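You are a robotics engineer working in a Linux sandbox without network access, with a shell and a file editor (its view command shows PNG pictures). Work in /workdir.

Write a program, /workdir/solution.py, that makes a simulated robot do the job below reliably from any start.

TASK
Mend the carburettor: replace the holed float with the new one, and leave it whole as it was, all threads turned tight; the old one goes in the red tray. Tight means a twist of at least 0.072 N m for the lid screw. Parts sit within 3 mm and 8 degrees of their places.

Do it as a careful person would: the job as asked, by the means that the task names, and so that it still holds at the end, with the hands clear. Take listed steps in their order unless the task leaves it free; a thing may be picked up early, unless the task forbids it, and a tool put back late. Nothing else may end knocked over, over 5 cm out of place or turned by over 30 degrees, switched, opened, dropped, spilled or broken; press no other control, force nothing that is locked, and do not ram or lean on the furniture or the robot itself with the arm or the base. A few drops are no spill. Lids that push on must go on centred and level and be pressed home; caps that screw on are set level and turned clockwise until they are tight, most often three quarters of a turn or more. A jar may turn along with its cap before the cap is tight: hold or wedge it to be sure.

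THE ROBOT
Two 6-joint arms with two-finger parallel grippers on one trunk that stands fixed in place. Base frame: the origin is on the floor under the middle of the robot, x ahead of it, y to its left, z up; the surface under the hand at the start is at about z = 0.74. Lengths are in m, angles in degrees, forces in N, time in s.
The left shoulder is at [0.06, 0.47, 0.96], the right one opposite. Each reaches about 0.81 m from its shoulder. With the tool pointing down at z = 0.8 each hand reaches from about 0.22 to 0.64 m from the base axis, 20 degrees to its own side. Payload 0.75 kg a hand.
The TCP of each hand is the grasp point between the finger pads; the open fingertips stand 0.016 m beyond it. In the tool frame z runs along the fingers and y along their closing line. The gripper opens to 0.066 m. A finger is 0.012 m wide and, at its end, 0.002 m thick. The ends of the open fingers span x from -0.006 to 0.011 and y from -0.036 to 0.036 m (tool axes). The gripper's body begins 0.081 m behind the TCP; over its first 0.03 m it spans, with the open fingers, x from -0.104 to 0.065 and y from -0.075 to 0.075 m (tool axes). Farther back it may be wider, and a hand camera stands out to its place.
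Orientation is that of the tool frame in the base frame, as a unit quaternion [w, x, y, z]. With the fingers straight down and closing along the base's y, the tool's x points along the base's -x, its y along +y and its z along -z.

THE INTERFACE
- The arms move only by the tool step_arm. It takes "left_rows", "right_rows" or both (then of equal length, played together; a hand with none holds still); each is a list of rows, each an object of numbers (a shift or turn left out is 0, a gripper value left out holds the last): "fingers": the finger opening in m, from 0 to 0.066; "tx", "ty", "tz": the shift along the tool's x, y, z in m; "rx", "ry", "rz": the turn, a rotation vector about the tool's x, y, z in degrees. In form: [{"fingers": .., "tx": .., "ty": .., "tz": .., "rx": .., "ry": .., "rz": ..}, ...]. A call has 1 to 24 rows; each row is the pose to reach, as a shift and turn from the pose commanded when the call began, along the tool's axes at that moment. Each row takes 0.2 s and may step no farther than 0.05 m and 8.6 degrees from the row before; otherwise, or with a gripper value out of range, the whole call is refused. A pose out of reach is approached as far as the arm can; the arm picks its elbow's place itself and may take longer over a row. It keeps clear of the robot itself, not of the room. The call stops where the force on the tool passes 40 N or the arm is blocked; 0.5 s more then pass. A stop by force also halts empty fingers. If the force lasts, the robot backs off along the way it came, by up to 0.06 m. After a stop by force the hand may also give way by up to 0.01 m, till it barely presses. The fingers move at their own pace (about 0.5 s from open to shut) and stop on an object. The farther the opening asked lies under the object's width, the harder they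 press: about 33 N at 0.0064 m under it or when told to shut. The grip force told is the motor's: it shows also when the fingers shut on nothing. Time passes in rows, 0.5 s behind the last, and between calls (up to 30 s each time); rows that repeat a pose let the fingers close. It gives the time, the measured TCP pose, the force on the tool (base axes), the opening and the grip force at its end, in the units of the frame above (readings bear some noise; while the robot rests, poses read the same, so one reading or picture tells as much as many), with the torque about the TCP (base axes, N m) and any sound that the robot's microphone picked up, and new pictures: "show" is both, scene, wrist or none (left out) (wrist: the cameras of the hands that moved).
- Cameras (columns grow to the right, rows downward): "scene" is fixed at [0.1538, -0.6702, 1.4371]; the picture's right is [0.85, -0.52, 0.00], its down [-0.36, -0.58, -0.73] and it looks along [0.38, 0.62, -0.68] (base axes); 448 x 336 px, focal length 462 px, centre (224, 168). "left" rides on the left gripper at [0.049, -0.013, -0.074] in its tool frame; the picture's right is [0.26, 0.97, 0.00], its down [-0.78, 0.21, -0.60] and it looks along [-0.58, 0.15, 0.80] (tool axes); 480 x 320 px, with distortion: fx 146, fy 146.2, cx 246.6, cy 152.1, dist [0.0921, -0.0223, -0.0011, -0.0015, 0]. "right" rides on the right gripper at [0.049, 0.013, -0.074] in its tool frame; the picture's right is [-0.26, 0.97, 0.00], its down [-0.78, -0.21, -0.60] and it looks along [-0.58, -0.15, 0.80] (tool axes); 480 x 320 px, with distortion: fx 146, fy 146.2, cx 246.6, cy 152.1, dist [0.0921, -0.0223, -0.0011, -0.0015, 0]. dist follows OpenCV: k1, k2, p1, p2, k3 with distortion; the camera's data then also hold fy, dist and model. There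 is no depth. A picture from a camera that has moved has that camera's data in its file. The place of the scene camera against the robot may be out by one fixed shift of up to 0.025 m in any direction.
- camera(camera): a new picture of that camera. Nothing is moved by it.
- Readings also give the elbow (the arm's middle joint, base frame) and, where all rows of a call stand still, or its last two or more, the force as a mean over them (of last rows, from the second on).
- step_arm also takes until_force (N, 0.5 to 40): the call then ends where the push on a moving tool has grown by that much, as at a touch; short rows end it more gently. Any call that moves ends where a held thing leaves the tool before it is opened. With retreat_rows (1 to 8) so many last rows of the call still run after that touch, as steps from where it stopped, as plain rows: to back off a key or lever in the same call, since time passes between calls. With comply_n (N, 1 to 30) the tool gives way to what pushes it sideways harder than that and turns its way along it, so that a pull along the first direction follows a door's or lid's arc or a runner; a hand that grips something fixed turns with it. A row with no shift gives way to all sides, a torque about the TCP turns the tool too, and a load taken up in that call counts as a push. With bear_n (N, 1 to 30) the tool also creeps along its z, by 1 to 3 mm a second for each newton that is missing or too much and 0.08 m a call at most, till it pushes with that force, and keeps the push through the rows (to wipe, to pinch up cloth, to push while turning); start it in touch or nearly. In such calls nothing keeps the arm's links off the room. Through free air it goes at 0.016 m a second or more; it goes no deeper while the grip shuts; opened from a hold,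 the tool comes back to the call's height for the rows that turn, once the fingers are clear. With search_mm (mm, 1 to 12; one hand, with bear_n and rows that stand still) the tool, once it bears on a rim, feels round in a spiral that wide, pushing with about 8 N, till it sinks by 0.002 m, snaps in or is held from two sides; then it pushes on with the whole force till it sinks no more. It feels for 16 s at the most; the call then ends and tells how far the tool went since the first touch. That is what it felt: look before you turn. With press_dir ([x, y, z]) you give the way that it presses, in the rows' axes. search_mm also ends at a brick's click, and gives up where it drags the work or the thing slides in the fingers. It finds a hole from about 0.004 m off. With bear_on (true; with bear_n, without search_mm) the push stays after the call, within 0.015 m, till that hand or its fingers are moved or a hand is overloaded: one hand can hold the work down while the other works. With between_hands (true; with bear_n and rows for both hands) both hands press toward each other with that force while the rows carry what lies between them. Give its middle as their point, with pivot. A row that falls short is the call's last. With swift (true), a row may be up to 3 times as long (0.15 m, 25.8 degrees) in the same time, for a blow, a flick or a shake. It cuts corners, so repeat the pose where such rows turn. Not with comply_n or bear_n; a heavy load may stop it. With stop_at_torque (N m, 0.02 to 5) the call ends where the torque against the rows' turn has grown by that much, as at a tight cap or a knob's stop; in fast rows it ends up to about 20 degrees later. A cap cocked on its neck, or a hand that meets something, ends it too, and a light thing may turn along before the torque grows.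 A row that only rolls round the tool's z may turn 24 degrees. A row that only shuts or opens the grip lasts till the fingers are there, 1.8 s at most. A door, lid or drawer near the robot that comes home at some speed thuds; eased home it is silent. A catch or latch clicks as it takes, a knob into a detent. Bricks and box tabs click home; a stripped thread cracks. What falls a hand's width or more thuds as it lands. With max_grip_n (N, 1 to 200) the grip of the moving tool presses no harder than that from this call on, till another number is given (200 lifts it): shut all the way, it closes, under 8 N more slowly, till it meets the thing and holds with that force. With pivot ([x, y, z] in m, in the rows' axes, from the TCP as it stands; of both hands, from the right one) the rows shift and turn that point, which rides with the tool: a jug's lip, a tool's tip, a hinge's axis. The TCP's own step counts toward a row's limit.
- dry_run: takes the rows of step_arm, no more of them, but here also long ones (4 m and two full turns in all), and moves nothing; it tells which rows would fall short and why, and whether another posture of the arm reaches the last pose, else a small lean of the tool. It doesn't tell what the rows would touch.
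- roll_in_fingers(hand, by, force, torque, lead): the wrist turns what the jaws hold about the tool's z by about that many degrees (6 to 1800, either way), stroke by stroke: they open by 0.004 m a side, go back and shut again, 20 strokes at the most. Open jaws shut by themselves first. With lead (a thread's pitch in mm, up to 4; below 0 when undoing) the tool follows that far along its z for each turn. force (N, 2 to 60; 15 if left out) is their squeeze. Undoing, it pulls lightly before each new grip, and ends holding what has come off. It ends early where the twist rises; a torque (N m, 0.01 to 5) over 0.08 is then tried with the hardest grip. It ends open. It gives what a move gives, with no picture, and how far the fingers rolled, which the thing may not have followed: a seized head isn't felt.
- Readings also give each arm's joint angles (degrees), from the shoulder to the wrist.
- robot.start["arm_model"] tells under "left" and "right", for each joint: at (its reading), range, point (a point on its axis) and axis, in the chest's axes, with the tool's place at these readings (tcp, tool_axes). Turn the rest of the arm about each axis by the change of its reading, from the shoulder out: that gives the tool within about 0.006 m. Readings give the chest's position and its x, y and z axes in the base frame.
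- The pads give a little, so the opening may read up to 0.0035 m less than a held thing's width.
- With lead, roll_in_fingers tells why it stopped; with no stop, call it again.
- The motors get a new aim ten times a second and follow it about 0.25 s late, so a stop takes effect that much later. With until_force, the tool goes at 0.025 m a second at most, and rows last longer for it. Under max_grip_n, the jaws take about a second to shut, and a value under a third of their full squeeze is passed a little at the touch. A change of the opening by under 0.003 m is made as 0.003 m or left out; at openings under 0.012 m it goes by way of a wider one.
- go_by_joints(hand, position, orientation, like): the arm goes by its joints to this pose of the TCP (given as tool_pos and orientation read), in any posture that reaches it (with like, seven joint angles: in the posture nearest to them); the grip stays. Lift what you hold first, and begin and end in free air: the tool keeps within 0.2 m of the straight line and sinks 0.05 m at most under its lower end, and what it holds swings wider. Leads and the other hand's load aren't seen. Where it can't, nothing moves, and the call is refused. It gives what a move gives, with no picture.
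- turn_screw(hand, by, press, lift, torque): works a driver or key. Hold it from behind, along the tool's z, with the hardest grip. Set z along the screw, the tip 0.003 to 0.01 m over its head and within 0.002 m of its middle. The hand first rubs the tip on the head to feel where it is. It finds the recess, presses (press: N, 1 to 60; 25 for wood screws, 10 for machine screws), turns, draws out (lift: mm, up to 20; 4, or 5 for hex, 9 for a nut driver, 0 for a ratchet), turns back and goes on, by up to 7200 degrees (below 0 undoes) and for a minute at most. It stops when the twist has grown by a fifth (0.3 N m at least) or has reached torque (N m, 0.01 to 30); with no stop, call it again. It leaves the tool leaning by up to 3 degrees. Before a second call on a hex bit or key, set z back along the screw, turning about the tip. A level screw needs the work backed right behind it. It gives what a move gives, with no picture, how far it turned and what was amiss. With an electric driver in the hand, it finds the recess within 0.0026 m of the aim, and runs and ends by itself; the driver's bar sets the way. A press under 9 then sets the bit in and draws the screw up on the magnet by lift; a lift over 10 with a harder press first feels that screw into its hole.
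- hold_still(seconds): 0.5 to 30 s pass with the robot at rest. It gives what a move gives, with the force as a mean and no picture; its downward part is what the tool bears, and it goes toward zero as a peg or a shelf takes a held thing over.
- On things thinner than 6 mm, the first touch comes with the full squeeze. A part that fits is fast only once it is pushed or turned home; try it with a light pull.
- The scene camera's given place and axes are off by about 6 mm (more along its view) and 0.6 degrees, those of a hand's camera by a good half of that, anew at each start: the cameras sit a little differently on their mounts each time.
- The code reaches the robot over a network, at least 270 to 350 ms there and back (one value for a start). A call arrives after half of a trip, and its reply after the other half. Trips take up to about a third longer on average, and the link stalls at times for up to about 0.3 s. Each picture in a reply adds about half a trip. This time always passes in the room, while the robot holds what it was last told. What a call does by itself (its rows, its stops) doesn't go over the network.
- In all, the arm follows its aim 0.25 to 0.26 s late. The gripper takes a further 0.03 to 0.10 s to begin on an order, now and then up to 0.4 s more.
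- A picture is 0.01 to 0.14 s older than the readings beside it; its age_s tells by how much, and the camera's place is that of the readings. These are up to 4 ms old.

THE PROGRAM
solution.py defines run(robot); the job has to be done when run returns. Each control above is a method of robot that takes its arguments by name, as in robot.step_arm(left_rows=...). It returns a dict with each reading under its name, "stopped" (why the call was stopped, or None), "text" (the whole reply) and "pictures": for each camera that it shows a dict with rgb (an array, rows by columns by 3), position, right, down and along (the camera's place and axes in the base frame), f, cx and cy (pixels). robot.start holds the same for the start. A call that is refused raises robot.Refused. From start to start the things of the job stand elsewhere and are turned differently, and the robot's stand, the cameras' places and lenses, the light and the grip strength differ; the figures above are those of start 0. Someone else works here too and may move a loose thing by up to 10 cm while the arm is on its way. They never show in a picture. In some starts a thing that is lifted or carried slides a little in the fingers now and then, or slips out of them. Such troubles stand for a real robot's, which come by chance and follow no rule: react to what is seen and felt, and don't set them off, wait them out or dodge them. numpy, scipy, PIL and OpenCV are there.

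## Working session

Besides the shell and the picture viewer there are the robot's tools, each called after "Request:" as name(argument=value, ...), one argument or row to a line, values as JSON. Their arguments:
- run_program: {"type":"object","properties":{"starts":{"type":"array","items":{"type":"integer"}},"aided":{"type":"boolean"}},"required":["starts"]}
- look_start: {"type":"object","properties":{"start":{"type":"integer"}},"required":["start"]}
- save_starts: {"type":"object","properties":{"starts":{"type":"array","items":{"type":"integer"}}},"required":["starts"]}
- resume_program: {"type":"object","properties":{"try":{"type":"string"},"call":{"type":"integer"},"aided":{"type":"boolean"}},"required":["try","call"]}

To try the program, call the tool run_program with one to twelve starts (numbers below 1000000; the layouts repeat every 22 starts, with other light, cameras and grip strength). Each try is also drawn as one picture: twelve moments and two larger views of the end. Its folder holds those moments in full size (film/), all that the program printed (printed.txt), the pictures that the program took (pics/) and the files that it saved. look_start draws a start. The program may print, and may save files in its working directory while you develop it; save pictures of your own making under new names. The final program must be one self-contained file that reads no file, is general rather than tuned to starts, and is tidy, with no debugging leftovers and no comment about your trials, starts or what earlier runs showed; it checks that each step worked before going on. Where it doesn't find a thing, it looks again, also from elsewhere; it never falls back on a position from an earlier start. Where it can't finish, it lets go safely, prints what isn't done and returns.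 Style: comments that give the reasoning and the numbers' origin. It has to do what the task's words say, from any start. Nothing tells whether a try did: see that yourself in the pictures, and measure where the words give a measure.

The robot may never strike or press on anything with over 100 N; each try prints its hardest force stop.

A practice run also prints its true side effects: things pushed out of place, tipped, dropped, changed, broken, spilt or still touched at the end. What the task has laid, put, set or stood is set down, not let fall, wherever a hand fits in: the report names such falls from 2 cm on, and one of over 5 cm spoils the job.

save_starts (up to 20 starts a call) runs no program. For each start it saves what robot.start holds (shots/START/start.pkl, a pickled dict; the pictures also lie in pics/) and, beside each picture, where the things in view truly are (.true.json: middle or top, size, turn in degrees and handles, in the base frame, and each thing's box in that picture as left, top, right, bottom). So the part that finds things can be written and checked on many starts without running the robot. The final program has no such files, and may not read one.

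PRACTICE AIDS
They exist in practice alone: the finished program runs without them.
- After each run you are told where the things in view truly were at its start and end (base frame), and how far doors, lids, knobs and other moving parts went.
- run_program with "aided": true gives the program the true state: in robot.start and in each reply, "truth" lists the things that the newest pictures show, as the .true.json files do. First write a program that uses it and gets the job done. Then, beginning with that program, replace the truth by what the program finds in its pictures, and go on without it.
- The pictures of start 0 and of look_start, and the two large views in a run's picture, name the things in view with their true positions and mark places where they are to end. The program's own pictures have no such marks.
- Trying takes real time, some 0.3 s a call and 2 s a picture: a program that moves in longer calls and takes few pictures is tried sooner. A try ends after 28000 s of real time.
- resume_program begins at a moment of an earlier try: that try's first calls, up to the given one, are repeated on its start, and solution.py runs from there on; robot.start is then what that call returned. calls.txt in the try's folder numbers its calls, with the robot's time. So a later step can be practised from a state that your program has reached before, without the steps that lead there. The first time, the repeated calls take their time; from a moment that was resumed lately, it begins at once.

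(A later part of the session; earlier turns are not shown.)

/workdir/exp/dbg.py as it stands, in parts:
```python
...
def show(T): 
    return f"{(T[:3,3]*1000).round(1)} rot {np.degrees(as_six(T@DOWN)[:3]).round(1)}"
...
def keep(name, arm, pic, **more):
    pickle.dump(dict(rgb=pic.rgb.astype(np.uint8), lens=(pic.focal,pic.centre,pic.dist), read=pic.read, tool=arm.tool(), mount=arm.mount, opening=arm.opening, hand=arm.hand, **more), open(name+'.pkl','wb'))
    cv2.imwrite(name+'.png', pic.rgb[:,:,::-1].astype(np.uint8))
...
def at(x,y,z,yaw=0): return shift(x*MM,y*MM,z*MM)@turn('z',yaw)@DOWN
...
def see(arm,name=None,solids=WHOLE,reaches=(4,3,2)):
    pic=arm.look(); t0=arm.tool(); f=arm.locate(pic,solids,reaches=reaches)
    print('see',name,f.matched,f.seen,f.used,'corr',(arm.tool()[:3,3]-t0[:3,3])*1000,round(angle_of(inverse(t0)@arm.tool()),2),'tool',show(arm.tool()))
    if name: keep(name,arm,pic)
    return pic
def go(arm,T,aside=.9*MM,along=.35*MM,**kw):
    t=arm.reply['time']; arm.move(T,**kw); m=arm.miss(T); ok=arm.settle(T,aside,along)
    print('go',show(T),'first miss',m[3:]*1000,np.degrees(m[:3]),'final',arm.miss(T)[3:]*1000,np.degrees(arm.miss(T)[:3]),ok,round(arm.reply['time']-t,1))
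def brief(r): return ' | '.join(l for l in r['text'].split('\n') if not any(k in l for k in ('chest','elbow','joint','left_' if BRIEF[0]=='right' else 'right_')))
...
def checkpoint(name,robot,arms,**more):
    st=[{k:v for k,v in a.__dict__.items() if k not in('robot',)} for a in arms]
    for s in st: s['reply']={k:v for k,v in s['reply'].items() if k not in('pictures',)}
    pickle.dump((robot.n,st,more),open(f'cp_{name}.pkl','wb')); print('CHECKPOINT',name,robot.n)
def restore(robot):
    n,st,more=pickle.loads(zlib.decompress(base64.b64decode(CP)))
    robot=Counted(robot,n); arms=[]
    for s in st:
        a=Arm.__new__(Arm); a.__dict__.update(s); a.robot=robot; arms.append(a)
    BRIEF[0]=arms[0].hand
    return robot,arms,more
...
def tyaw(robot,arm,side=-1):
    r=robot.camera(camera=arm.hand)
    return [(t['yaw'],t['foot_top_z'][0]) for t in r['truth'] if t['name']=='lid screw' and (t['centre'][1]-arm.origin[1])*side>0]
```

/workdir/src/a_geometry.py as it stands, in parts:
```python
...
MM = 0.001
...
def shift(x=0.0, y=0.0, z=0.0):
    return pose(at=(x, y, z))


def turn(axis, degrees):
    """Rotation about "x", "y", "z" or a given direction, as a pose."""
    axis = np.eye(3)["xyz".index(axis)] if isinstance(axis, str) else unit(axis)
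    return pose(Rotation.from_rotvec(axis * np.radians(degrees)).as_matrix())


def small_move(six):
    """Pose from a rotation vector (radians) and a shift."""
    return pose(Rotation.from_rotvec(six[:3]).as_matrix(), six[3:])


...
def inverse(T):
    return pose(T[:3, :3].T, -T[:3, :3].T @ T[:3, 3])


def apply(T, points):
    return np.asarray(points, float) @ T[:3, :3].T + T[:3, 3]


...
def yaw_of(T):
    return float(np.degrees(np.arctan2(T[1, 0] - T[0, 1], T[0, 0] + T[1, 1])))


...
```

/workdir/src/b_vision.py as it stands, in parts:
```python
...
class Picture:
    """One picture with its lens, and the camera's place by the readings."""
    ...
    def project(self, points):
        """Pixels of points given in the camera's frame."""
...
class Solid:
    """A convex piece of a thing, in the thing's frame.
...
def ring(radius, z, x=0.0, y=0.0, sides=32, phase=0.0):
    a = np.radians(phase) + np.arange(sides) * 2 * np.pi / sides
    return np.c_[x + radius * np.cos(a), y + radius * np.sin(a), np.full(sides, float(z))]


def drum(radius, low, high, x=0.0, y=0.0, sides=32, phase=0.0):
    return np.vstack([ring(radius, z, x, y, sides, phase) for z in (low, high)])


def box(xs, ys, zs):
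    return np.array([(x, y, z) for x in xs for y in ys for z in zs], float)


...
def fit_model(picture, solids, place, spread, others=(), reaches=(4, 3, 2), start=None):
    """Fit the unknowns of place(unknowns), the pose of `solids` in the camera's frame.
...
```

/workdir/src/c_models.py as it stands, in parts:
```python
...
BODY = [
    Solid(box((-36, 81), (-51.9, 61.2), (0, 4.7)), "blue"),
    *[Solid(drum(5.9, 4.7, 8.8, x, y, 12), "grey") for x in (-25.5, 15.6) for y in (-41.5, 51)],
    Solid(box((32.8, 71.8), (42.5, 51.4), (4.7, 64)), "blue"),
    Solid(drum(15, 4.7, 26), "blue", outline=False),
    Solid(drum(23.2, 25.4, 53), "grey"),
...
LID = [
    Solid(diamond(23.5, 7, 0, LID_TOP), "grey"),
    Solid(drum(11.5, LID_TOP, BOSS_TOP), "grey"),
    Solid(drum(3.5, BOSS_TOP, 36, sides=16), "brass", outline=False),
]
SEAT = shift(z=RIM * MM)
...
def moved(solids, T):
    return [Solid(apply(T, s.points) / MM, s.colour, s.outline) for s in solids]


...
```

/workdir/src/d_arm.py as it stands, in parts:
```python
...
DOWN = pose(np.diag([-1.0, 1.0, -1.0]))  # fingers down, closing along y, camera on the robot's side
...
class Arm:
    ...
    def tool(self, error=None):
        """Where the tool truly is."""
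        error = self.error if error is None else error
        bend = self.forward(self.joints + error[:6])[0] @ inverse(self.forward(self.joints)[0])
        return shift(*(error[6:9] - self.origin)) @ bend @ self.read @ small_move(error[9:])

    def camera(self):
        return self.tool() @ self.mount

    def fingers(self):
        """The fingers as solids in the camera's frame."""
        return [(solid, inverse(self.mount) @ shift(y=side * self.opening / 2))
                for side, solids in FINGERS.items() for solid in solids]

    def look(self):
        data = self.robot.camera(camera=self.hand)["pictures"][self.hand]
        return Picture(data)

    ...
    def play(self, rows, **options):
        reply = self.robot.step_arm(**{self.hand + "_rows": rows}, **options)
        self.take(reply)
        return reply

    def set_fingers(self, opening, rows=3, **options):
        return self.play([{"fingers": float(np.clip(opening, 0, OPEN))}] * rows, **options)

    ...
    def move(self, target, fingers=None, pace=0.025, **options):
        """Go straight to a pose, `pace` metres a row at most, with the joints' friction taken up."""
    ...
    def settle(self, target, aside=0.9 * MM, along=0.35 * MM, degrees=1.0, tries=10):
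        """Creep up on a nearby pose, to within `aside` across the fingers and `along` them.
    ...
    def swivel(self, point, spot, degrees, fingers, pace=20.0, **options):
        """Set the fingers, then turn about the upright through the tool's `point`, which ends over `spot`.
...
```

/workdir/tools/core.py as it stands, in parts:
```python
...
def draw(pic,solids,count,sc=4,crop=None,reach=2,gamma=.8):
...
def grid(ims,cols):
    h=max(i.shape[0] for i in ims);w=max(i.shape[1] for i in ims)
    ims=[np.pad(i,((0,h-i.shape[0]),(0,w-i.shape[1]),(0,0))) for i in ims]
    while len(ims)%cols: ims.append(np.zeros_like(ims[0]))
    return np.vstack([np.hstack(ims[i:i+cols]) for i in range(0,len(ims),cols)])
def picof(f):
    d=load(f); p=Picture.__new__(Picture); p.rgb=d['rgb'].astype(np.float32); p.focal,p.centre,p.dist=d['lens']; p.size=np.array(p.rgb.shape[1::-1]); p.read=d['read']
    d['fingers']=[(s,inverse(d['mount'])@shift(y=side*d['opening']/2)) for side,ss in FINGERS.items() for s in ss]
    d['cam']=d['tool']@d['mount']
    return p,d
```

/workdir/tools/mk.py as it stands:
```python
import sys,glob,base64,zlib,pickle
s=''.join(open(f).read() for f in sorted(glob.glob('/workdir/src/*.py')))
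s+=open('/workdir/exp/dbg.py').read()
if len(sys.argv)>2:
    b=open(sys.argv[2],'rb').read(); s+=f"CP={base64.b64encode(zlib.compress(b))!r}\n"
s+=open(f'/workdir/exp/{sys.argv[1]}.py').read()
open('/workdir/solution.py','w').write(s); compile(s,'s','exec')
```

View /workdir/view/z.png

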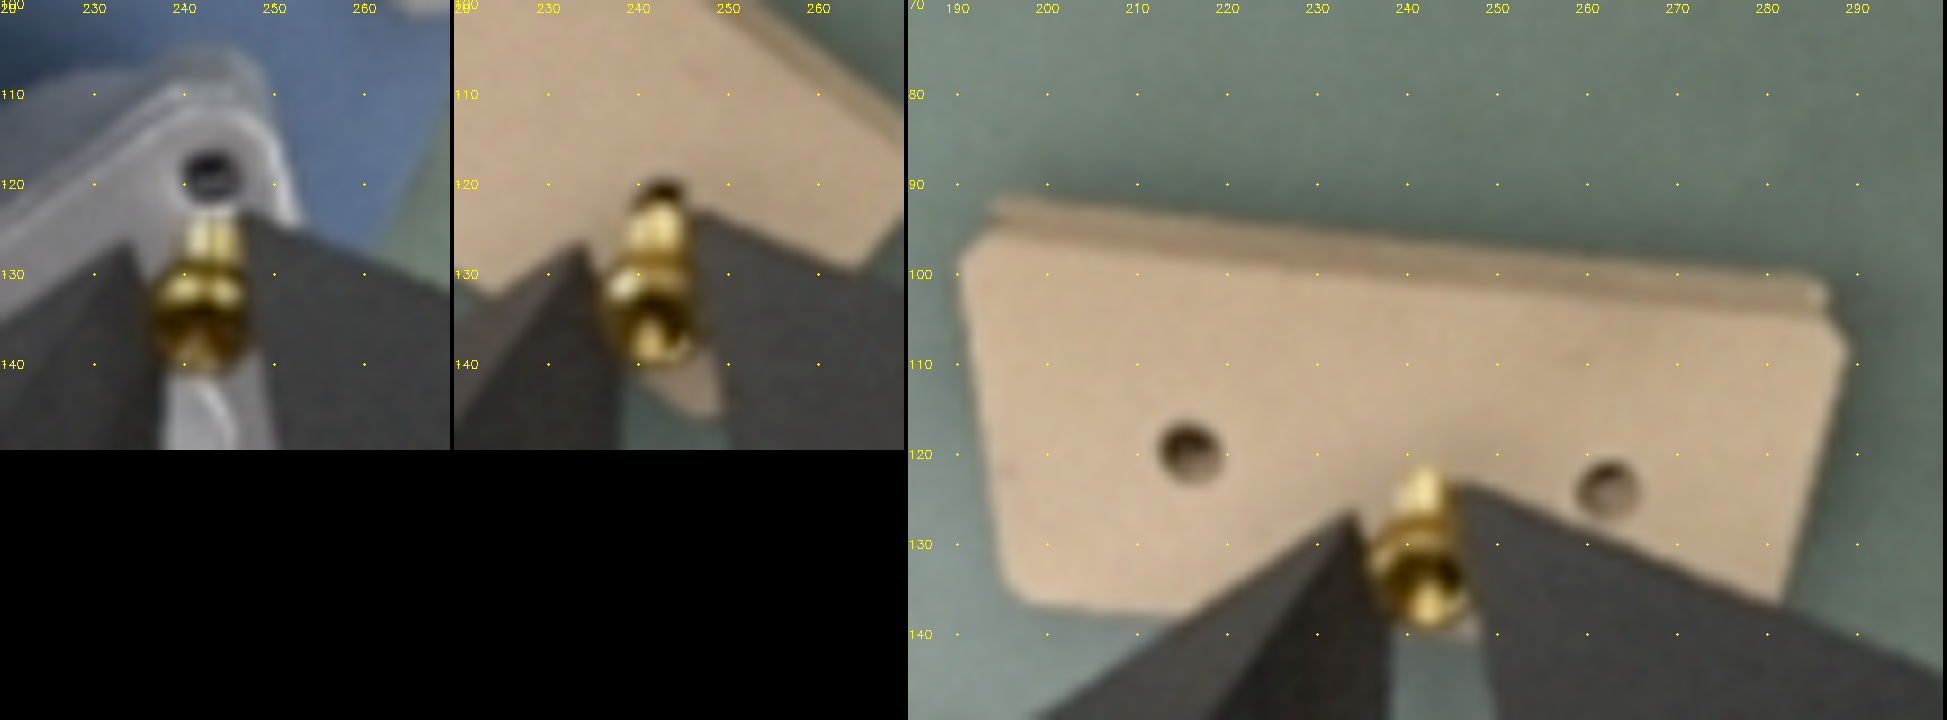

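View /workdir/view/m.png

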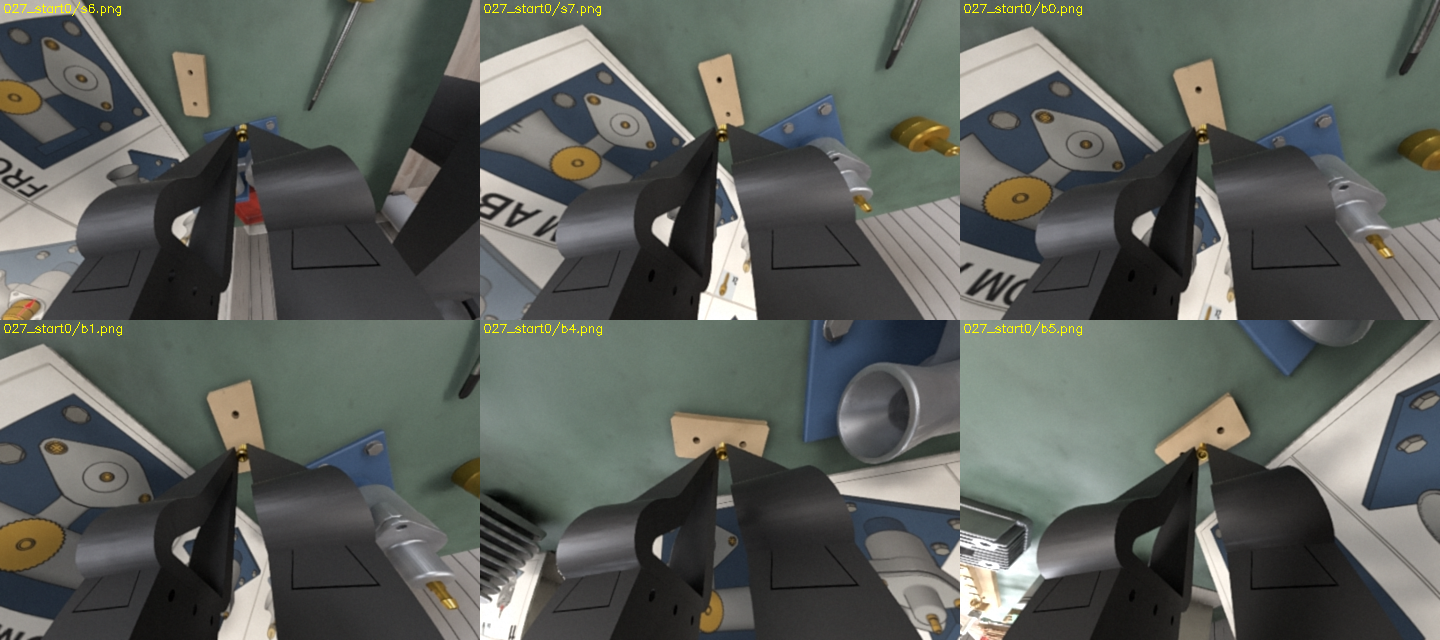

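```bash
cd /workdir && cat > tools/t3.py <<'EOF'
exec(open('/workdir/tools/core.py').read())
def blocksolid(L=35,W=16,c=2.5,H=12):
    return Solid(np.vstack([box((-L,L),(c-W,W-c),(0,H)),box((c-L,L-c),(-W,W),(0,H))]),'wood')
def screwsolids(R=4.2,r=2.1,l=10,h=2.8,H=4.8):
    return [Solid(np.vstack([drum(R,0,h,sides=24),ring(3,H,sides=24)]),'brass'),Solid(drum(r,-l,0,sides=16),'brass')]
ims=[]
for n in 's7 b0 b1 b2 b3 b4 b5 b6'.split():
    p,d=picof(f'runs/027_start0/{n}.pkl'); C=inverse(d['cam'])
    B0=shift(.061,-.117,0)@turn('z',-110)
    M=inverse(d['mount']); S=screwsolids()
    H=lambda v:shift(.003,0,.0165)@shift(v[0],v[1],v[2])@turn('y',np.degrees(v[3]))@DOWN
    sc=[(s,M@H(np.zeros(4))) for s in S]
    f=fit_model(p,[blocksolid()],lambda v:C@B0@small_move(v),[.005,.005,.1,.004,.004,.003],d['fingers']+sc)
    Bp=C@B0@small_move(f.values)
    g=fit_model(p,S,lambda v:M@H(v),[.002,.0005,.001,.1],d['fingers']+[(blocksolid(),Bp)],reaches=(2,2))
    print(n,f.matched,f.seen,np.degrees(f.values[:3]),f.values[3:]*1000,'| screw',g.matched,g.seen,g.values[:3]*1000,np.degrees(g.values[3]).round(1))
    holes=[(Solid(drum(2.6,11.99,12,x,0)),Bp) for x in(-18,18)]
    ims.append(draw(p,[(blocksolid(),Bp)]+[(s,M@H(g.values)) for s in S]+holes+d['fingers'],3,sc=5,crop=(190,55,295,150)))
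cv2.imwrite('view/z.png',grid(ims,4))
EOF
python tools/t3.py
```

```text
s7 52 52 [0.008 0.004 0.032] [ 0.054 -1.256  2.959] | screw 0 4 [-0.878 -0.037 -0.113] -0.7
b0 51 51 [ 0.003 -0.006 -0.126] [-0.465  0.071  2.563] | screw 3 5 [-1.018  0.051 -0.103] -1.1
b1 51 52 [-0.027 -0.011 -0.189] [-0.487  0.488  2.316] | screw 4 5 [-1.026 -0.007 -0.143] -1.0
b2 26 29 [ 0.004 -0.008 -0.262] [-0.112  0.532  2.674] | screw 0 4 [-0.104 -0.05  -0.028] -1.5
b3 67 70 [0.007 0.006 0.052] [ 2.135 -0.158  0.741] | screw 0 5 [0. 0. 0.] 0.0
b4 49 52 [ 0.005  0.016 -0.047] [ 2.236 -0.357  1.08 ] | screw 0 4 [0. 0. 0.] 0.0
b5 49 50 [ 0.004 -0.011 -0.079] [ 1.36  -0.642  1.459] | screw 2 5 [-0.031  0.012  0.035] -0.3
b6 50 52 [ 0.008  0.006 -0.108] [2.054 0.218 1.645] | screw 4 5 [-0.171  0.045 -0.024] -0.8
```

View /workdir/view/z.png

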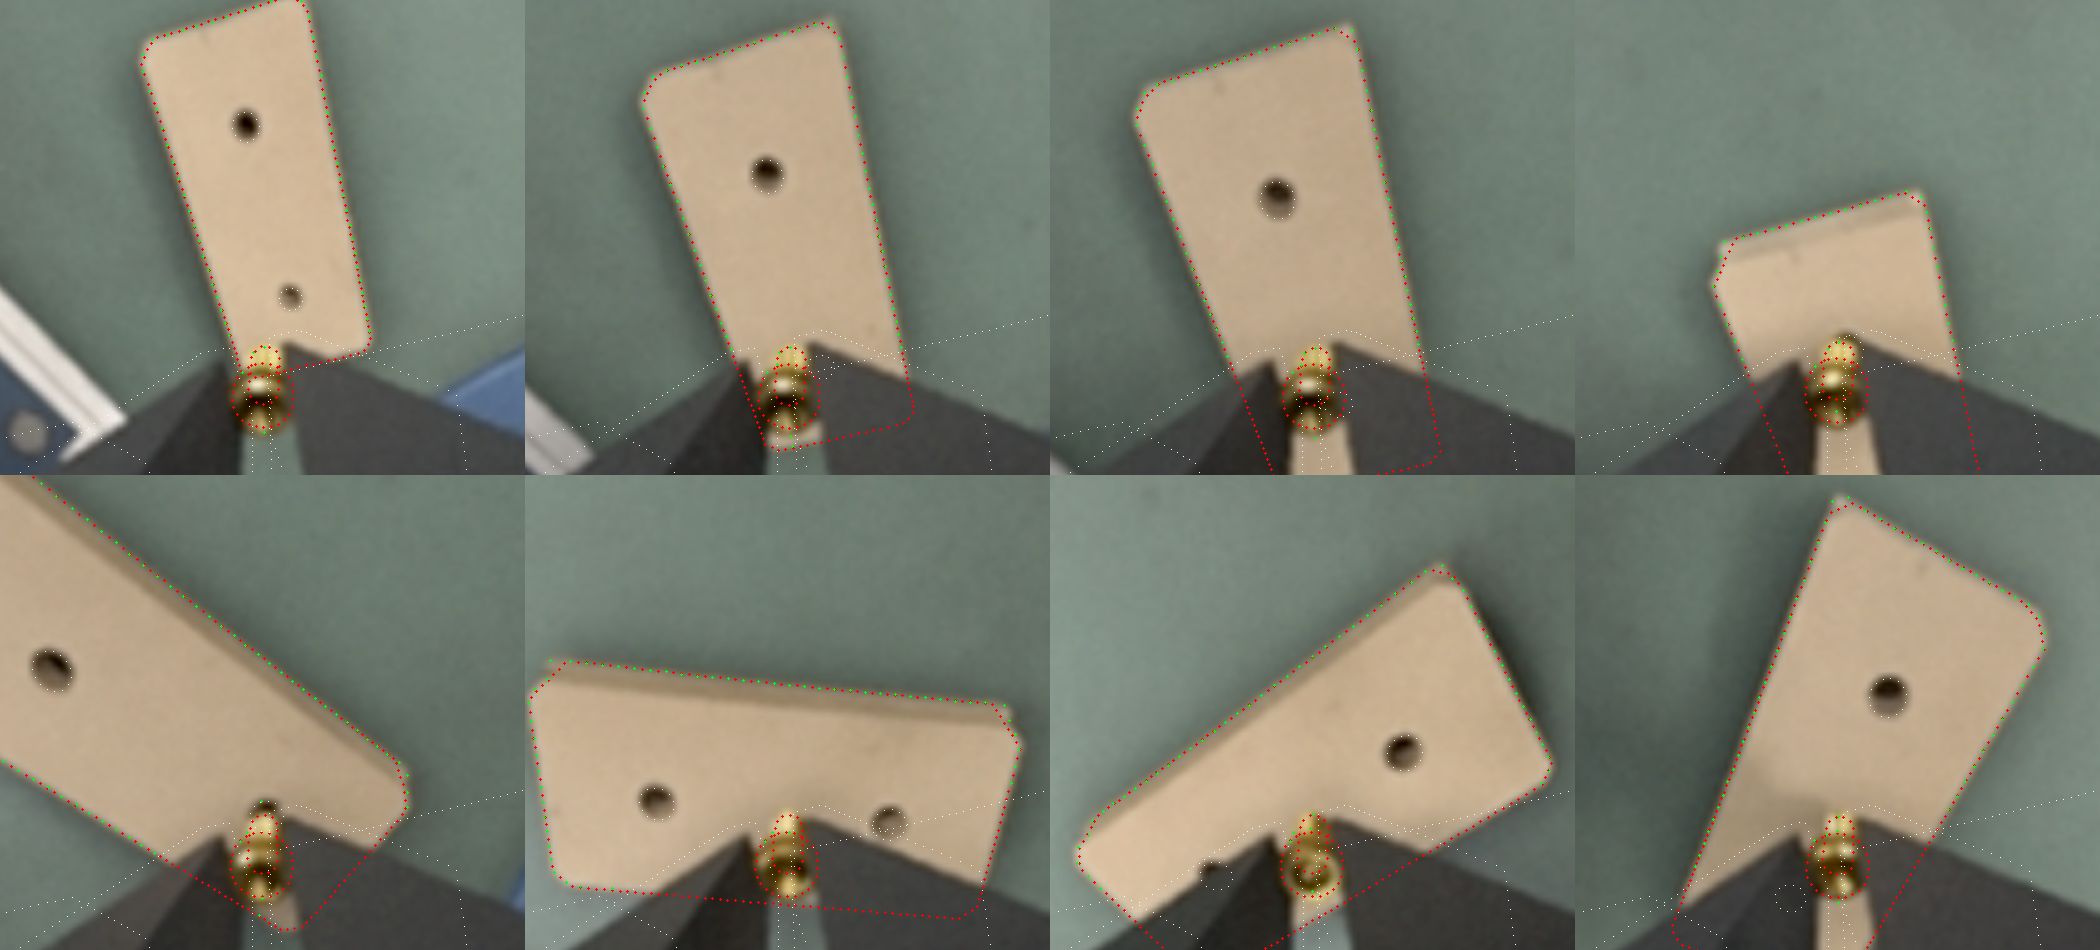

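```bash
cd /workdir && cat > tools/t3.py <<'EOF'
exec(open('/workdir/tools/core.py').read())
def screwsolids(R=4.0,r=2.1,l=10,h=2.8,H=4.8):
    return [Solid(np.vstack([drum(R,0,h,sides=24),ring(3,H,sides=24)]),'brass'),Solid(drum(r,-l,0,sides=16),'brass')]
ims=[]
import functools
outline_points=functools.partial(outline_points,spacing=1.0)
for n in 's4 s5 s6 s7 b0 b1 b2 b3 b4 b5 b6'.split():
    p,d=picof(f'runs/027_start0/{n}.pkl'); C=inverse(d['cam'])
    M=inverse(d['mount']); S=screwsolids()
    H=lambda v:shift(.003,0,.0145)@shift(v[0],v[1],v[2])@turn('y',np.degrees(v[3]))@shift(z=.002)@DOWN
    g=fit_model(p,S,lambda v:M@H(v),[.002,.0005,.001,.1],[],reaches=(3,2,2))
    print(n,'| screw',g.matched,g.seen,g.values[:3]*1000,np.degrees(g.values[3]).round(1),'tip',apply(H(g.values),[0,0,-.01])*1000,p.project(apply(M@H(g.values),[0,0,-.01])))
    ims.append(draw(p,[(s,M@H(g.values)) for s in S],2,sc=12,crop=(228,114,256,146)))
cv2.imwrite('view/z.png',grid(ims,6))
EOF
python tools/t3.py
```

```text
s4 | screw 37 46 [-1.914 -0.103 -0.319] 2.6 tip [ 1.625 -0.103 26.169] [242.678 126.985]
s5 | screw 32 45 [-0.917 -0.311 -0.362] -0.3 tip [ 2.02  -0.311 26.138] [242.269 126.605]
s6 | screw 38 44 [-1.191 -0.317 -0.428] 1.7 tip [ 2.176 -0.317 26.066] [242.202 126.467]
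s7 | screw 29 45 [-0.864 -0.433 -0.511] 0.1 tip [ 2.151 -0.433 25.989] [242.06  126.578]
b0 | screw 28 44 [-0.868 -0.408 -0.614] -0.8 tip [ 1.969 -0.408 25.885] [242.154 126.849]
b1 | screw 29 44 [-0.967 -0.377 -0.579] -0.2 tip [ 1.981 -0.377 25.92 ] [242.191 126.804]
b2 | screw 32 44 [-0.201 -0.178 -0.226] -0.8 tip [ 2.635 -0.178 26.273] [242.22  125.758]
b3 | screw 28 44 [ 0.119 -0.371 -0.096] 0.8 tip [ 3.279 -0.371 26.403] [241.742 124.975]
b4 | screw 27 44 [ 0.159 -0.2    0.108] 0.6 tip [ 3.29  -0.2   26.607] [241.965 124.786]
b5 | screw 30 43 [0.572 0.116 0.275] -2.7 tip [ 3.008  0.116 26.762] [242.478 124.931]
b6 | screw 25 44 [-0.859 -0.008  0.078] -0.1 tip [ 2.119 -0.008 26.578] [242.634 126.129]
```

View /workdir/view/z.png

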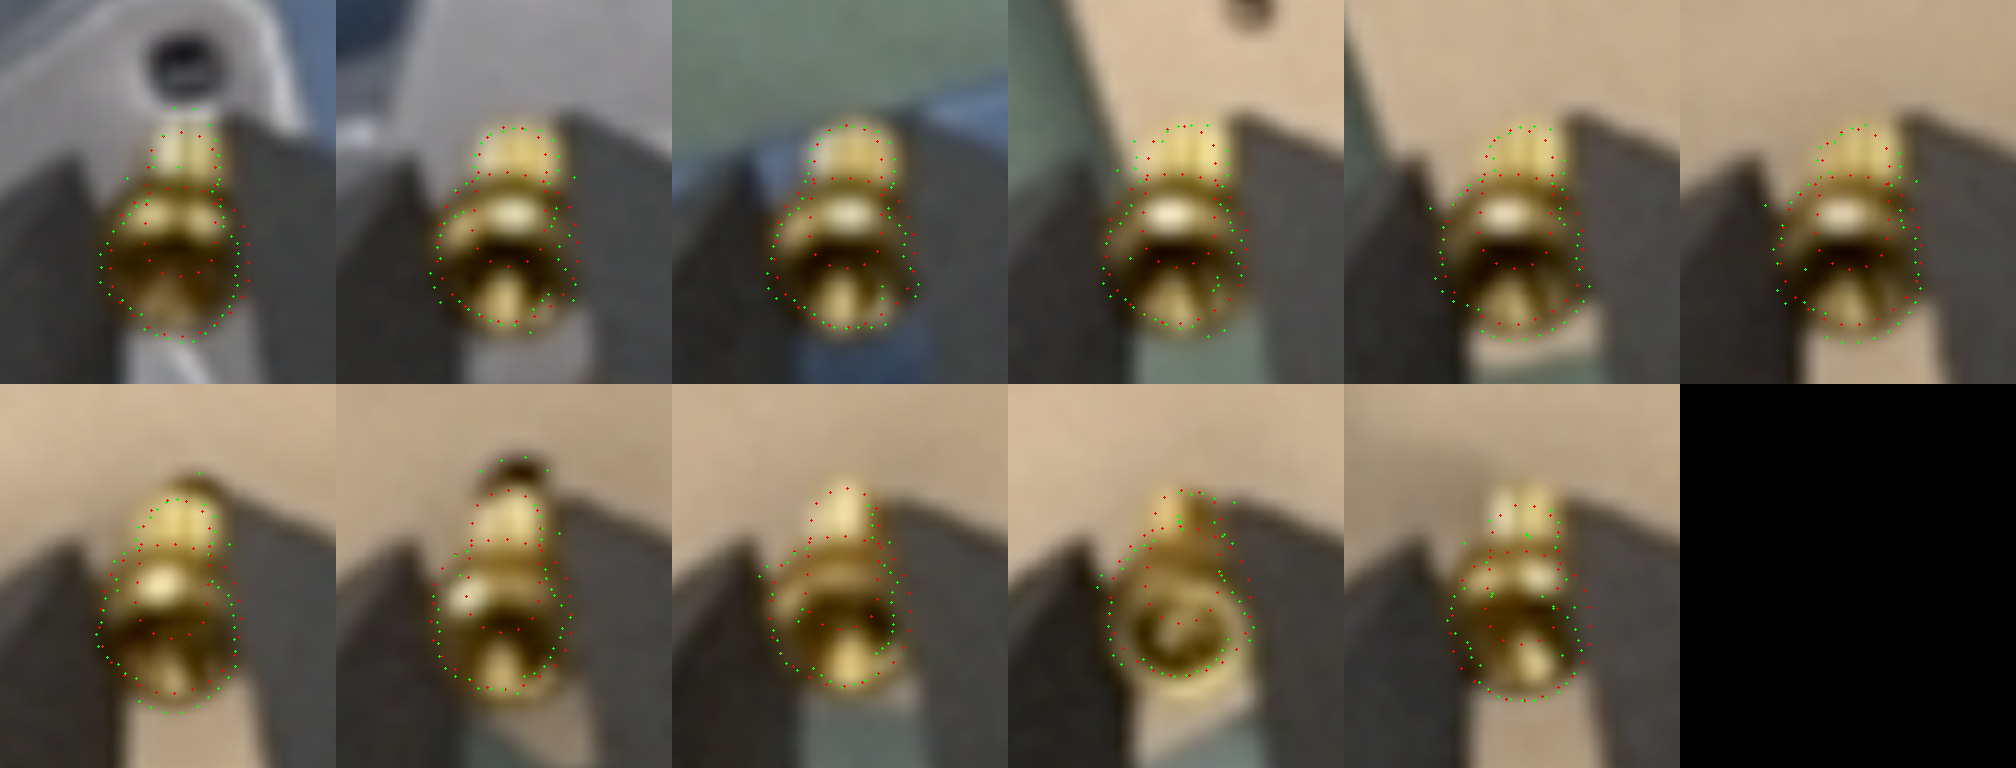

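```bash
cd /workdir && cat > exp/sb.py <<'EOF'
import functools
BLOCK=[Solid(np.vstack([box((-35,35),(-13.5,13.5),(0,12)),box((-32.5,32.5),(-16,16),(0,12))]),'wood')]
SCREW=[Solid(np.vstack([drum(4.1,0,2.8,sides=24),ring(3,4.9,sides=24)]),'brass'),Solid(drum(2.2,-10,0,sides=16),'brass')]
_op=outline_points
def fit_screw(A,pic,z=.0145):
    global outline_points
    M=inverse(A.mount); H=lambda v:shift(.003,0,z)@shift(v[0],v[1],v[2])@turn('y',np.degrees(v[3]))@shift(z=.002)@DOWN
    outline_points=functools.partial(_op,spacing=1.0)
    g=fit_model(pic,SCREW,lambda v:M@H(v),[.002,.0003,.001,.1],[],reaches=(3,2,2)); outline_points=_op
    print('   screw',g.matched,g.seen,g.values[:3]*1000,np.degrees(g.values[3]).round(1),'tip',apply(H(g.values),[0,0,-.01])*1000)
    return H(g.values)
def fit_block(A,pic,B0,H=None):
    C=inverse(A.camera()); sc=[(s,inverse(A.mount)@H) for s in SCREW] if H is not None else []
    f=fit_model(pic,BLOCK,lambda v:C@B0@small_move(v),[.003,.003,.1,.004,.004,.002],A.fingers()+sc)
    return B0@small_move(f.values),f
def tr(robot,A,pic=None):
    r=robot.camera(camera=A.hand); p=Picture(r['pictures'][A.hand])
    if pic: keep(pic,A,p)
    out=[]
    for t in r['truth']:
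        if ('lid' in t['name'] or 'block' in t['name']) and 'centre' in t:
            q=((np.array(t['centre'])-A.origin)*1000).round(0)
            out.append(f"{t['name'][-5:]} {q} y{t['yaw']} t{t['tilt']}")
    print('  ',pic,(apply(A.tool(),[3*MM,0,14*MM])*1000).round(1),round(A.opening*1000,1),A.reply.get('sound') or '',' | '.join(out))
    return p
EOF
cat exp/sb.py > exp/e24.py; cat >> exp/e24.py <<'EOF'
def run(robot):
    robot,(A,B),_=restore(robot)
    Bp=shift(.061,-.117,0)@turn('z',-110); yaw=60
    H=fit_screw(A,A.look())
    def aim(h,dx=0,dy=0):
        hole=apply(Bp,[-.018,0,.012]); tip=apply(H,[0,0,-.01])
        return shift(*(hole+[dx*MM,dy*MM,h*MM]))@turn('z',yaw)@DOWN@shift(*-tip)
    def off(): return ((apply(A.tool()@H,[0,0,-.01])-apply(Bp,[-.018,0,.012]))*1000).round(1)
    A.move(aim(20)); Bp,f=fit_block(A,A.look(),Bp,H)
    for k in range(12):
        print('TRY',k)
        A.move(aim(6)); p=A.look(); H=fit_screw(A,p); Bp,f=fit_block(A,p,Bp,H); print('   block',Bp[:3,3]*1000,f.matched,f.seen)
        if k<8:
            t=A.reply['time']; ok=A.settle(aim(3),.5*MM,1*MM,tries=15); print('   settled',ok,round(A.reply['time']-t),off())
            r=A.move(aim(-5),pace=.002); print('   down',off(),A.force,r['stopped'])
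        else:
            d=[(1.5,0),(0,1.5),(-1.5,0),(0,-2)][k-8]
            ok=A.settle(aim(2.5,*d),.6*MM,1*MM,tries=15); print('   settled',ok,off())
            r=A.play([{'tz':0}]*4,bear_n=3,search_mm=3); print('   search',off(),brief(r)); A.lead=np.zeros(6)
        tr(robot,A,f'p{k}')
        A.move(shift(z=.014)@A.tool(),pace=.004); tr(robot,A)
EOF
python tools/mk.py e24 runs/027_start0/cp_screw.pkl
```

```text
(no output)
```

Request:
resume_program(
  try="027_start0",
  call=255,
  aided=true,
)

```text
start 0: the program ran to its end; ended at 682 s after 128 calls; force stops 0; side effects: cb screw1 is still touched; picture: runs/028_start0/film.png
truly, at the start (base frame, m): new float middle [0.333, -0.094, 0.766], turned -22.0 degrees; float chamber lid middle [0.433, -0.14, 0.821], turned -90.0 degrees; lid screw middle [0.433, -0.171, 0.806], turned -90.0 degrees; red tray top [0.479, 0.005, 0.744], turned -81.0 degrees; red tray middle [0.479, 0.005, 0.751], turned 99.0 degrees; cross screwdriver middle [0.312, -0.281, 0.755], turned 67.0 degrees; screw block middle [0.494, -0.257, 0.746], turned -110.0 degrees; carburettor leaflet middle [0.652, -0.156, 0.873], turned -89.0 degrees; finned head middle [0.348, -0.5, 0.755], turned -90.0 degrees; new barrel middle [0.506, -0.515, 0.778], turned -90.0 degrees
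truly, at the end (base frame, m): new float middle [0.333, -0.094, 0.766], turned -22.0 degrees; float chamber lid middle [0.433, -0.14, 0.821], turned -91.0 degrees; lid screw middle [0.494, -0.244, 0.764], turned -104.0 degrees; screw block middle [0.489, -0.261, 0.746], turned -105.0 degrees; carburettor leaflet middle [0.652, -0.156, 0.873], turned -89.0 degrees; cross screwdriver middle [0.312, -0.281, 0.755], turned 67.0 degrees; red tray middle [0.479, 0.005, 0.751], turned 99.0 degrees; new barrel middle [0.506, -0.515, 0.778], turned -90.0 degrees
e: 638.1 | right_tool_pos: [0.4961, -0.2417, 0.7681] | right_orientation: [-0.016, -0.506, 0.862, -0.04] | right_ft_force: [0.0, 0.0, 2.7] | right_mean force: [0.02, -0.09, 4.4] | right_wrist_torque: [-0.06, -0.01, -0.05] | right_gripper_width: 0.0077 | right_grasp_force: 33.2 | the right tool went since the first touch: [-0.0009, -0.0006, -0.0071] | stopped in row 4 (right hand): it sank and bears again, or is held from two sides; the commanded pose is now the measured one
   p9 [  60.9 -102.2   16.2] 7.7  r lid [ 0.  0. 81.] y-91.0 t0 | screw [  60. -102.   12.] y-104.0 t1 | block [  55. -119.    6.] y-105.0 t0
   None [  59.6 -102.8   28.1] 7.7  r lid [ 0.  0. 81.] y-91.0 t0 | screw [  59. -102.   24.] y-104.0 t1 | block [  55. -120.    6.] y-105.0 t0
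TRY 10
   screw 36 46 [-1.16 -0.23 -0.77] 1.7 tip [ 2.2  -0.23 25.72]
   block [  56.27 -119.54    0.1 ] 72 74
   settled True [-2.1  0.3  2.1]
   search [3.5 5.4 0.5] time: 666.8 | right_tool_pos: [0.4987, -0.2371, 0.7762] | right_orientation: [-0.008, -0.506, 0.862, -0.041] | right_ft_force: [-7.0, -5.8, 6.2] | right_mean force: [-0.83, -0.36, 5.3] | right_wrist_torque: [0.02, -0.06, -0.03] | right_gripper_width: 0.0077 | right_grasp_force: 32.9 | the right tool went since the first touch: [-0.0009, 0.002, 0.0]
   p10 [ 63.6 -97.5  24.3] 7.7  r lid [ 0.  0. 81.] y-91.0 t0 | screw [ 63. -97.  20.] y-104.0 t0 | block [  55. -119.    6.] y-105.0 t0
   None [ 60.9 -93.2  29.7] 7.7  r lid [ 0.  0. 81.] y-91.0 t0 | screw [ 60. -93.  26.] y-104.0 t1 | block [  55. -119.    6.] y-105.0 t0
TRY 11
   screw 32 45 [-0.57 -0.39 -0.86] 0.1 tip [ 2.44 -0.39 25.64]
   block [  56.26 -119.36    0.63] 73 79
   settled True [ 0.2 -1.6  2.8]
   search [ 1.4 -1.6 -8. ] time: 679.1 | right_tool_pos: [0.4963, -0.2433, 0.7681] | right_orientation: [-0.008, -0.509, 0.86, -0.042] | right_ft_force: [-0.5, 0.6, 2.8] | right_mean force: [0.59, 0.56, 3.87] | right_wrist_torque: [-0.02, -0.03, -0.01] | right_gripper_width: 0.0077 | right_grasp_force: 33.3 | the right tool went since the first touch: [-0.0014, -0.0009, -0.0074] | stopped in row 4 (right hand): it sank and bears again, or is held from two sides; the commanded pose is now the measured one
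   p11 [  61.4 -103.9   16.2] 7.7  r lid [ 0.  0. 81.] y-91.0 t0 | screw [  60. -104.   12.] y-104.0 t0 | block [  55. -121.    6.] y-105.0 t0
   None [  61.7 -103.5   28.7] 7.7  r lid [ 0.  0. 81.] y-91.0 t0 | screw [  61. -104.   24.] y-104.0 t0 | block [  56. -121.    6.] y-105.0 t0
```

```bash
cd /workdir && grep -v None runs/028_start0/printed.txt | sed 's/r lid \[ 0.  0. 81.\] y-91.0 t0 |//; s/time:.*since/ since/' | cut -c1-190 | head -70
```

```text
   screw 27 46 [-1.06 -0.13 -0.54] 0.2 tip [ 1.97 -0.13 25.96]
TRY 0
   screw 28 45 [-1.17 -0.2  -0.68] -1.6 tip [ 1.49 -0.2  25.81]
   block [  61.58 -116.67    0.65] 74 76
   settled True 3 [-0.2 -0.   2.6]
   p0 [  66.7 -102.    18.4] 7.7   screw [  66. -102.   14.] y-105.0 t1 | block [  59. -118.    6.] y-109.0 t0
TRY 1
   screw 33 46 [-1.54 -0.16 -0.52] 0.4 tip [ 1.53 -0.16 25.98]
   block [  60.7  -118.38    0.58] 72 74
   settled True 5 [-0.2 -0.2  2.8]
   p1 [  63.8 -103.1   24.3] 7.7   screw [  63. -103.   20.] y-104.0 t1 | block [  59. -118.    6.] y-109.0 t0
TRY 2
   screw 38 46 [-1.39 -0.22 -0.53] -0.4 tip [ 1.53 -0.22 25.97]
   block [  59.55 -118.86    0.74] 72 74
   settled True 8 [ 0.4 -0.1  2.9]
   p2 [  64.9 -103.2   19.8] 7.7   screw [  64. -103.   15.] y-104.0 t1 | block [  58. -119.    6.] y-109.0 t0
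TRY 3
   screw 33 46 [-1.48 -0.22 -0.76] 0.5 tip [ 1.63 -0.22 25.74]
   block [  59.6  -119.45    0.56] 68 70
   settled True 10 [-0.2  0.4  3.1]
   p3 [  66.  -102.4   21. ] 7.7   screw [  65. -102.   16.] y-104.0 t1 | block [  58. -119.    6.] y-109.0 t0
TRY 4
   screw 37 47 [-1.37 -0.33 -0.93] 1.3 tip [ 1.91 -0.33 25.56]
   block [  60.31 -119.42    0.56] 72 74
   settled True 4 [-0.1 -0.4  3.1]
   p4 [  66.  -102.9   19.2] 7.7   screw [  65. -103.   14.] y-104.0 t1 | block [  59. -119.    6.] y-110.0 t0
TRY 5
   screw 35 46 [-1.62 -0.27 -0.78] 2.2 tip [ 1.84 -0.27 25.71]
   block [  59.35 -119.29    0.76] 74 76
   settled True 10 [0.3 0.4 3.2]
   p5 [  67.7 -102.1   24.2] 7.7   screw [  67. -102.   19.] y-104.0 t1 | block [  59. -119.    6.] y-109.0 t0
TRY 6
   screw 33 48 [-0.86 -0.16 -0.79] 7.2 tip [ 3.65 -0.16 25.61]
   block [  60.41 -119.26    0.3 ] 70 72
   settled True 9 [-0.5 -0.   3.2]
   p6 [  64.9 -103.6   18.1] 7.7   screw [  64. -103.   13.] y-104.0 t1 | block [  59. -119.    6.] y-109.0 t0
TRY 7
   screw 30 46 [-1.54 -0.26 -0.61] 1.2 tip [ 1.71 -0.26 25.88]
   block [  60.01 -119.7     0.72] 73 75
   settled True 4 [0.3 0.3 2.6]
   p7 [  64.  -104.2   18.9] 7.7   screw [  63. -104.   14.] y-104.0 t1 | block [  58. -120.    6.] y-109.0 t0
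TRY 8
   screw 32 46 [-1.46 -0.19 -0.58] 1.2 tip [ 1.79 -0.19 25.92]
   block [  59.44 -120.07    1.47] 72 74
   settled True [ 1.3 -0.5  1.9]
   search [-4.8  1.2 -9.1]  since the first touch: [-0.0091, 0.0, -0.008] | stopped in row 4 (right hand): it sank and bears again, or is held from two sides; the commanded pose is now the m
   p8 [  59.5 -102.8   16.3] 7.7   screw [  60. -102.   12.] y-105.0 t1 | block [  55. -120.    6.] y-105.0 t0
TRY 9
   screw 36 45 [-1.52 -0.16 -0.63] 3.0 tip [ 2.1  -0.16 25.86]
   block [  56.08 -119.69    0.76] 72 74
   settled True [0.3 1.3 3. ]
   search [ 0.7  0.9 -8.4]  since the first touch: [-0.0009, -0.0006, -0.0071] | stopped in row 4 (right hand): it sank and bears again, or is held from two sides; the commanded pose is now 
   p9 [  60.9 -102.2   16.2] 7.7   screw [  60. -102.   12.] y-104.0 t1 | block [  55. -119.    6.] y-105.0 t0
TRY 10
   screw 36 46 [-1.16 -0.23 -0.77] 1.7 tip [ 2.2  -0.23 25.72]
   block [  56.27 -119.54    0.1 ] 72 74
   settled True [-2.1  0.3  2.1]
   search [3.5 5.4 0.5]  since the first touch: [-0.0009, 0.002, 0.0]
   p10 [ 63.6 -97.5  24.3] 7.7   screw [ 63. -97.  20.] y-104.0 t0 | block [  55. -119.    6.] y-105.0 t0
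TRY 11
   screw 32 45 [-0.57 -0.39 -0.86] 0.1 tip [ 2.44 -0.39 25.64]
   block [  56.26 -119.36    0.63] 73 79
   settled True [ 0.2 -1.6  2.8]
   search [ 1.4 -1.6 -8. ]  since the first touch: [-0.0014, -0.0009, -0.0074] | stopped in row 4 (right hand): it sank and bears again, or is held from two sides; the commanded pose is now 
   p11 [  61.4 -103.9   16.2] 7.7   screw [  60. -104.   12.] y-104.0 t0 | block [  55. -121.    6.] y-105.0 t0
```

```bash
cd /workdir && cat exp/sb.py > exp/e25.py; cat >> exp/e25.py <<'EOF'
def run(robot):
    robot,(A,B),_=restore(robot)
    yaw=110
    H=fit_screw(A,A.look())
    hole=np.array([0,-.031,.069]); S0=BODY+moved(LID,SEAT)
    def aim(h,dx=0,dy=0):
        tip=apply(H,[0,0,-.01])
        return shift(*(hole+[dx*MM,dy*MM,h*MM]))@turn('z',yaw)@DOWN@shift(*-tip)
    def off(): return ((apply(A.tool()@H,[0,0,-.01])-hole)*1000).round(1)
    A.move(shift(z=.04)@A.tool()); A.move(aim(35)); see(A,None,S0)
    n=0
    for k in range(12):
        print('TRY',k)
        A.move(aim(6)); p=see(A,None,S0); H=fit_screw(A,p)
        t=A.reply['time']; ok=A.settle(aim(3),.5*MM,1*MM,tries=15); print('   settled',ok,round(A.reply['time']-t),off())
        r=A.move(aim(-5),pace=.002); print('   down',off(),A.force,r['stopped']); tr(robot,A,f'p{k}')
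        if off()[2]<-2:
            r=A.move(aim(-9),pace=.002); print('   down2',off(),A.force,r['stopped']); tr(robot,A)
            n+=1
            if n==4: break
        A.move(shift(z=.014)@A.tool(),pace=.004); tr(robot,A)
    checkpoint('in',robot,[A,B])
    P=np.array([3,0,14])*MM; S=np.array([0,-31*MM])
    T=lambda z,yaw=90: at(0,-31,z,yaw)@shift(x=-3*MM)
    A.set_fingers(.014,2); tr(robot,A,'q0'); A.move(T(105,110)); see(A,'q1'); tr(robot,A)
    go(A,T(89.5,110))
    for k in range(30):
        z=max(87,89.5-.2*k)
        A.swivel(P,S,135-yaw_of(A.tool()@DOWN),.014); A.settle(T(z,135),1.2*MM,.6*MM)
        r=A.swivel(P,S,-90,0,max_grip_n=20,stop_at_torque=.03); print(k,A.opening,show(A.tool()),r['stopped'],tyaw(robot,A,-1))
        if r['stopped']: break
EOF
python tools/mk.py e25 runs/027_start0/cp_screw.pkl
```

```text
(no output)
```

Request:
resume_program(
  try="027_start0",
  call=255,
  aided=true,
)

```text
start 0: the program ran to its end; ended at 806 s after 208 calls; force stops 0; side effects: cb screw1 is still touched; picture: runs/029_start0/film.png
truly, at the start (base frame, m): new float middle [0.333, -0.094, 0.766], turned -22.0 degrees; float chamber lid middle [0.433, -0.14, 0.821], turned -90.0 degrees; lid screw middle [0.433, -0.171, 0.806], turned -90.0 degrees; red tray top [0.479, 0.005, 0.744], turned -81.0 degrees; red tray middle [0.479, 0.005, 0.751], turned 99.0 degrees; cross screwdriver middle [0.312, -0.281, 0.755], turned 67.0 degrees; screw block middle [0.494, -0.257, 0.746], turned -110.0 degrees; carburettor leaflet middle [0.652, -0.156, 0.873], turned -89.0 degrees; finned head middle [0.348, -0.5, 0.755], turned -90.0 degrees; new barrel middle [0.506, -0.515, 0.778], turned -90.0 degrees
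truly, at the end (base frame, m): new float middle [0.333, -0.094, 0.766], turned -22.0 degrees; float chamber lid middle [0.433, -0.14, 0.821], turned -90.0 degrees; lid screw middle [0.433, -0.171, 0.806], turned -44.0 degrees; screw block middle [0.494, -0.257, 0.746], turned -110.0 degrees; cross screwdriver middle [0.312, -0.281, 0.755], turned 67.0 degrees; red tray middle [0.479, 0.005, 0.751], turned 99.0 degrees; carburettor leaflet middle [0.652, -0.156, 0.873], turned -89.0 degrees; new barrel middle [0.506, -0.515, 0.778], turned -90.0 degrees
 down2 [ 0.3 -0.2 -6.7] [-0.6 -1.5  7.8] None
   None [  0.6 -32.3  74.4] 7.7  r lid [ 0.  0. 81.] y-92.0 t0 | screw [  0. -31.  70.] y-51.0 t0 | block [  61. -117.    6.] y-110.0 t0
CHECKPOINT in 340
   q0 [  0.6 -32.2  72.1] 14.1  r lid [ 0.  0. 81.] y-91.0 t0 | screw [  0. -31.  70.] y-51.0 t0 | block [  61. -117.    6.] y-110.0 t0
see q1 106 117 True corr [-0.29  0.08  0.12] 0.12 tool [ -2.5 -28.  102.6] rot [ -0.   -0.  110.1]
   None [ -1.5 -30.9  88.6] 13.8  r lid [ 0.  0. 81.] y-91.0 t0 | screw [ 0. 31. 70.] y174.0 t0 | screw [  0. -31.  70.] y-51.0 t0 | block [  61. -117.    6.] y-110.0 t0
go [ -1.  -28.2  89.5] rot [  0.   0. 110.] first miss [-0.81 -0.06  0.77] [ 0.22 -0.01 -0.05] final [0.29 0.47 0.93] [0.01 0.35 0.06] False 14.7
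0 0.008 [  2.6 -29.1  88.5] rot [-0.1 -1.3 45. ] None [(-142.0, 0.803)]
1 0.008 [  2.3 -28.8  89. ] rot [-0.4 -1.2 44.9] None [(127.0, 0.803)]
2 0.008 [  1.8 -29.2  88.6] rot [-0.3 -0.9 45.4] None [(37.0, 0.802)]
3 0.008 [  2.2 -28.9  88.9] rot [-0.2 -1.  45.5] None [(-53.0, 0.802)]
4 0.008 [  2.5 -28.3  89. ] rot [ 0.  -1.2 45.9] None [(-142.0, 0.802)]
5 0.008 [  2.3 -28.8  88.9] rot [ 0.2 -1.1 45.9] None [(125.0, 0.802)]
6 0.008 [  2.7 -28.3  88.8] rot [ 0.2 -1.2 45.6] None [(32.0, 0.802)]
7 0.0077 [  2.1 -29.   90.3] rot [-0.3 -1.1 45.3] None [(-58.0, 0.801)]
8 0.008 [  2.2 -28.9  87.2] rot [-0.3 -1.1 45.2] None [(-149.0, 0.801)]
9 0.008 [  2.3 -28.5  87.3] rot [-0.1 -1.2 45.9] None [(122.0, 0.801)]
10 0.008 [  2.1 -28.4  87.7] rot [ 0.  -1.1 46. ] None [(33.0, 0.801)]
11 0.008 [  2.4 -28.7  87.9] rot [-0.3 -1.3 45.8] None [(-57.0, 0.801)]
12 0.008 [  1.6 -29.   87.1] rot [-0.8 -1.1 45.5] None [(-146.0, 0.8)]
13 0.008 [  1.7 -28.8  87. ] rot [-0.8 -1.1 45.2] None [(124.0, 0.8)]
14 0.008 [  1.8 -29.1  86.5] rot [-0.8 -1.2 45.4] None [(34.0, 0.8)]
15 0.008 [  1.9 -28.6  86.9] rot [-0.5 -1.2 45.4] None [(-55.0, 0.8)]
16 0.008 [  1.9 -29.4  86.9] rot [-0.8 -1.1 45. ] None [(-145.0, 0.8)]
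17 0.008 [  2.2 -28.7  87.1] rot [-0.5 -1.2 45.9] None [(126.0, 0.799)]
18 0.0077 [  2.1 -28.7  87.4] rot [-0.5 -1.2 45.6] None [(36.0, 0.799)]
19 0.0077 [  2.3 -28.7  87.1] rot [-0.3 -1.2 45.2] None [(-42.0, 0.799)]
20 0.008 [  1.4 -29.8  87.5] rot [-0.3 -0.8 45.2] None [(-44.0, 0.799)]
21 0.008 [  2.1 -29.2  87.1] rot [-0.3 -0.8 44.9] None [(-44.0, 0.799)]
22 0.008 [ -2.4 -28.6  87.1] rot [ -0.6   0.7 134.3] stopped in row 2 (right hand): the torque grew by the amount asked; the commanded pose is now the measured one [(-44.0, 0.799)]
```

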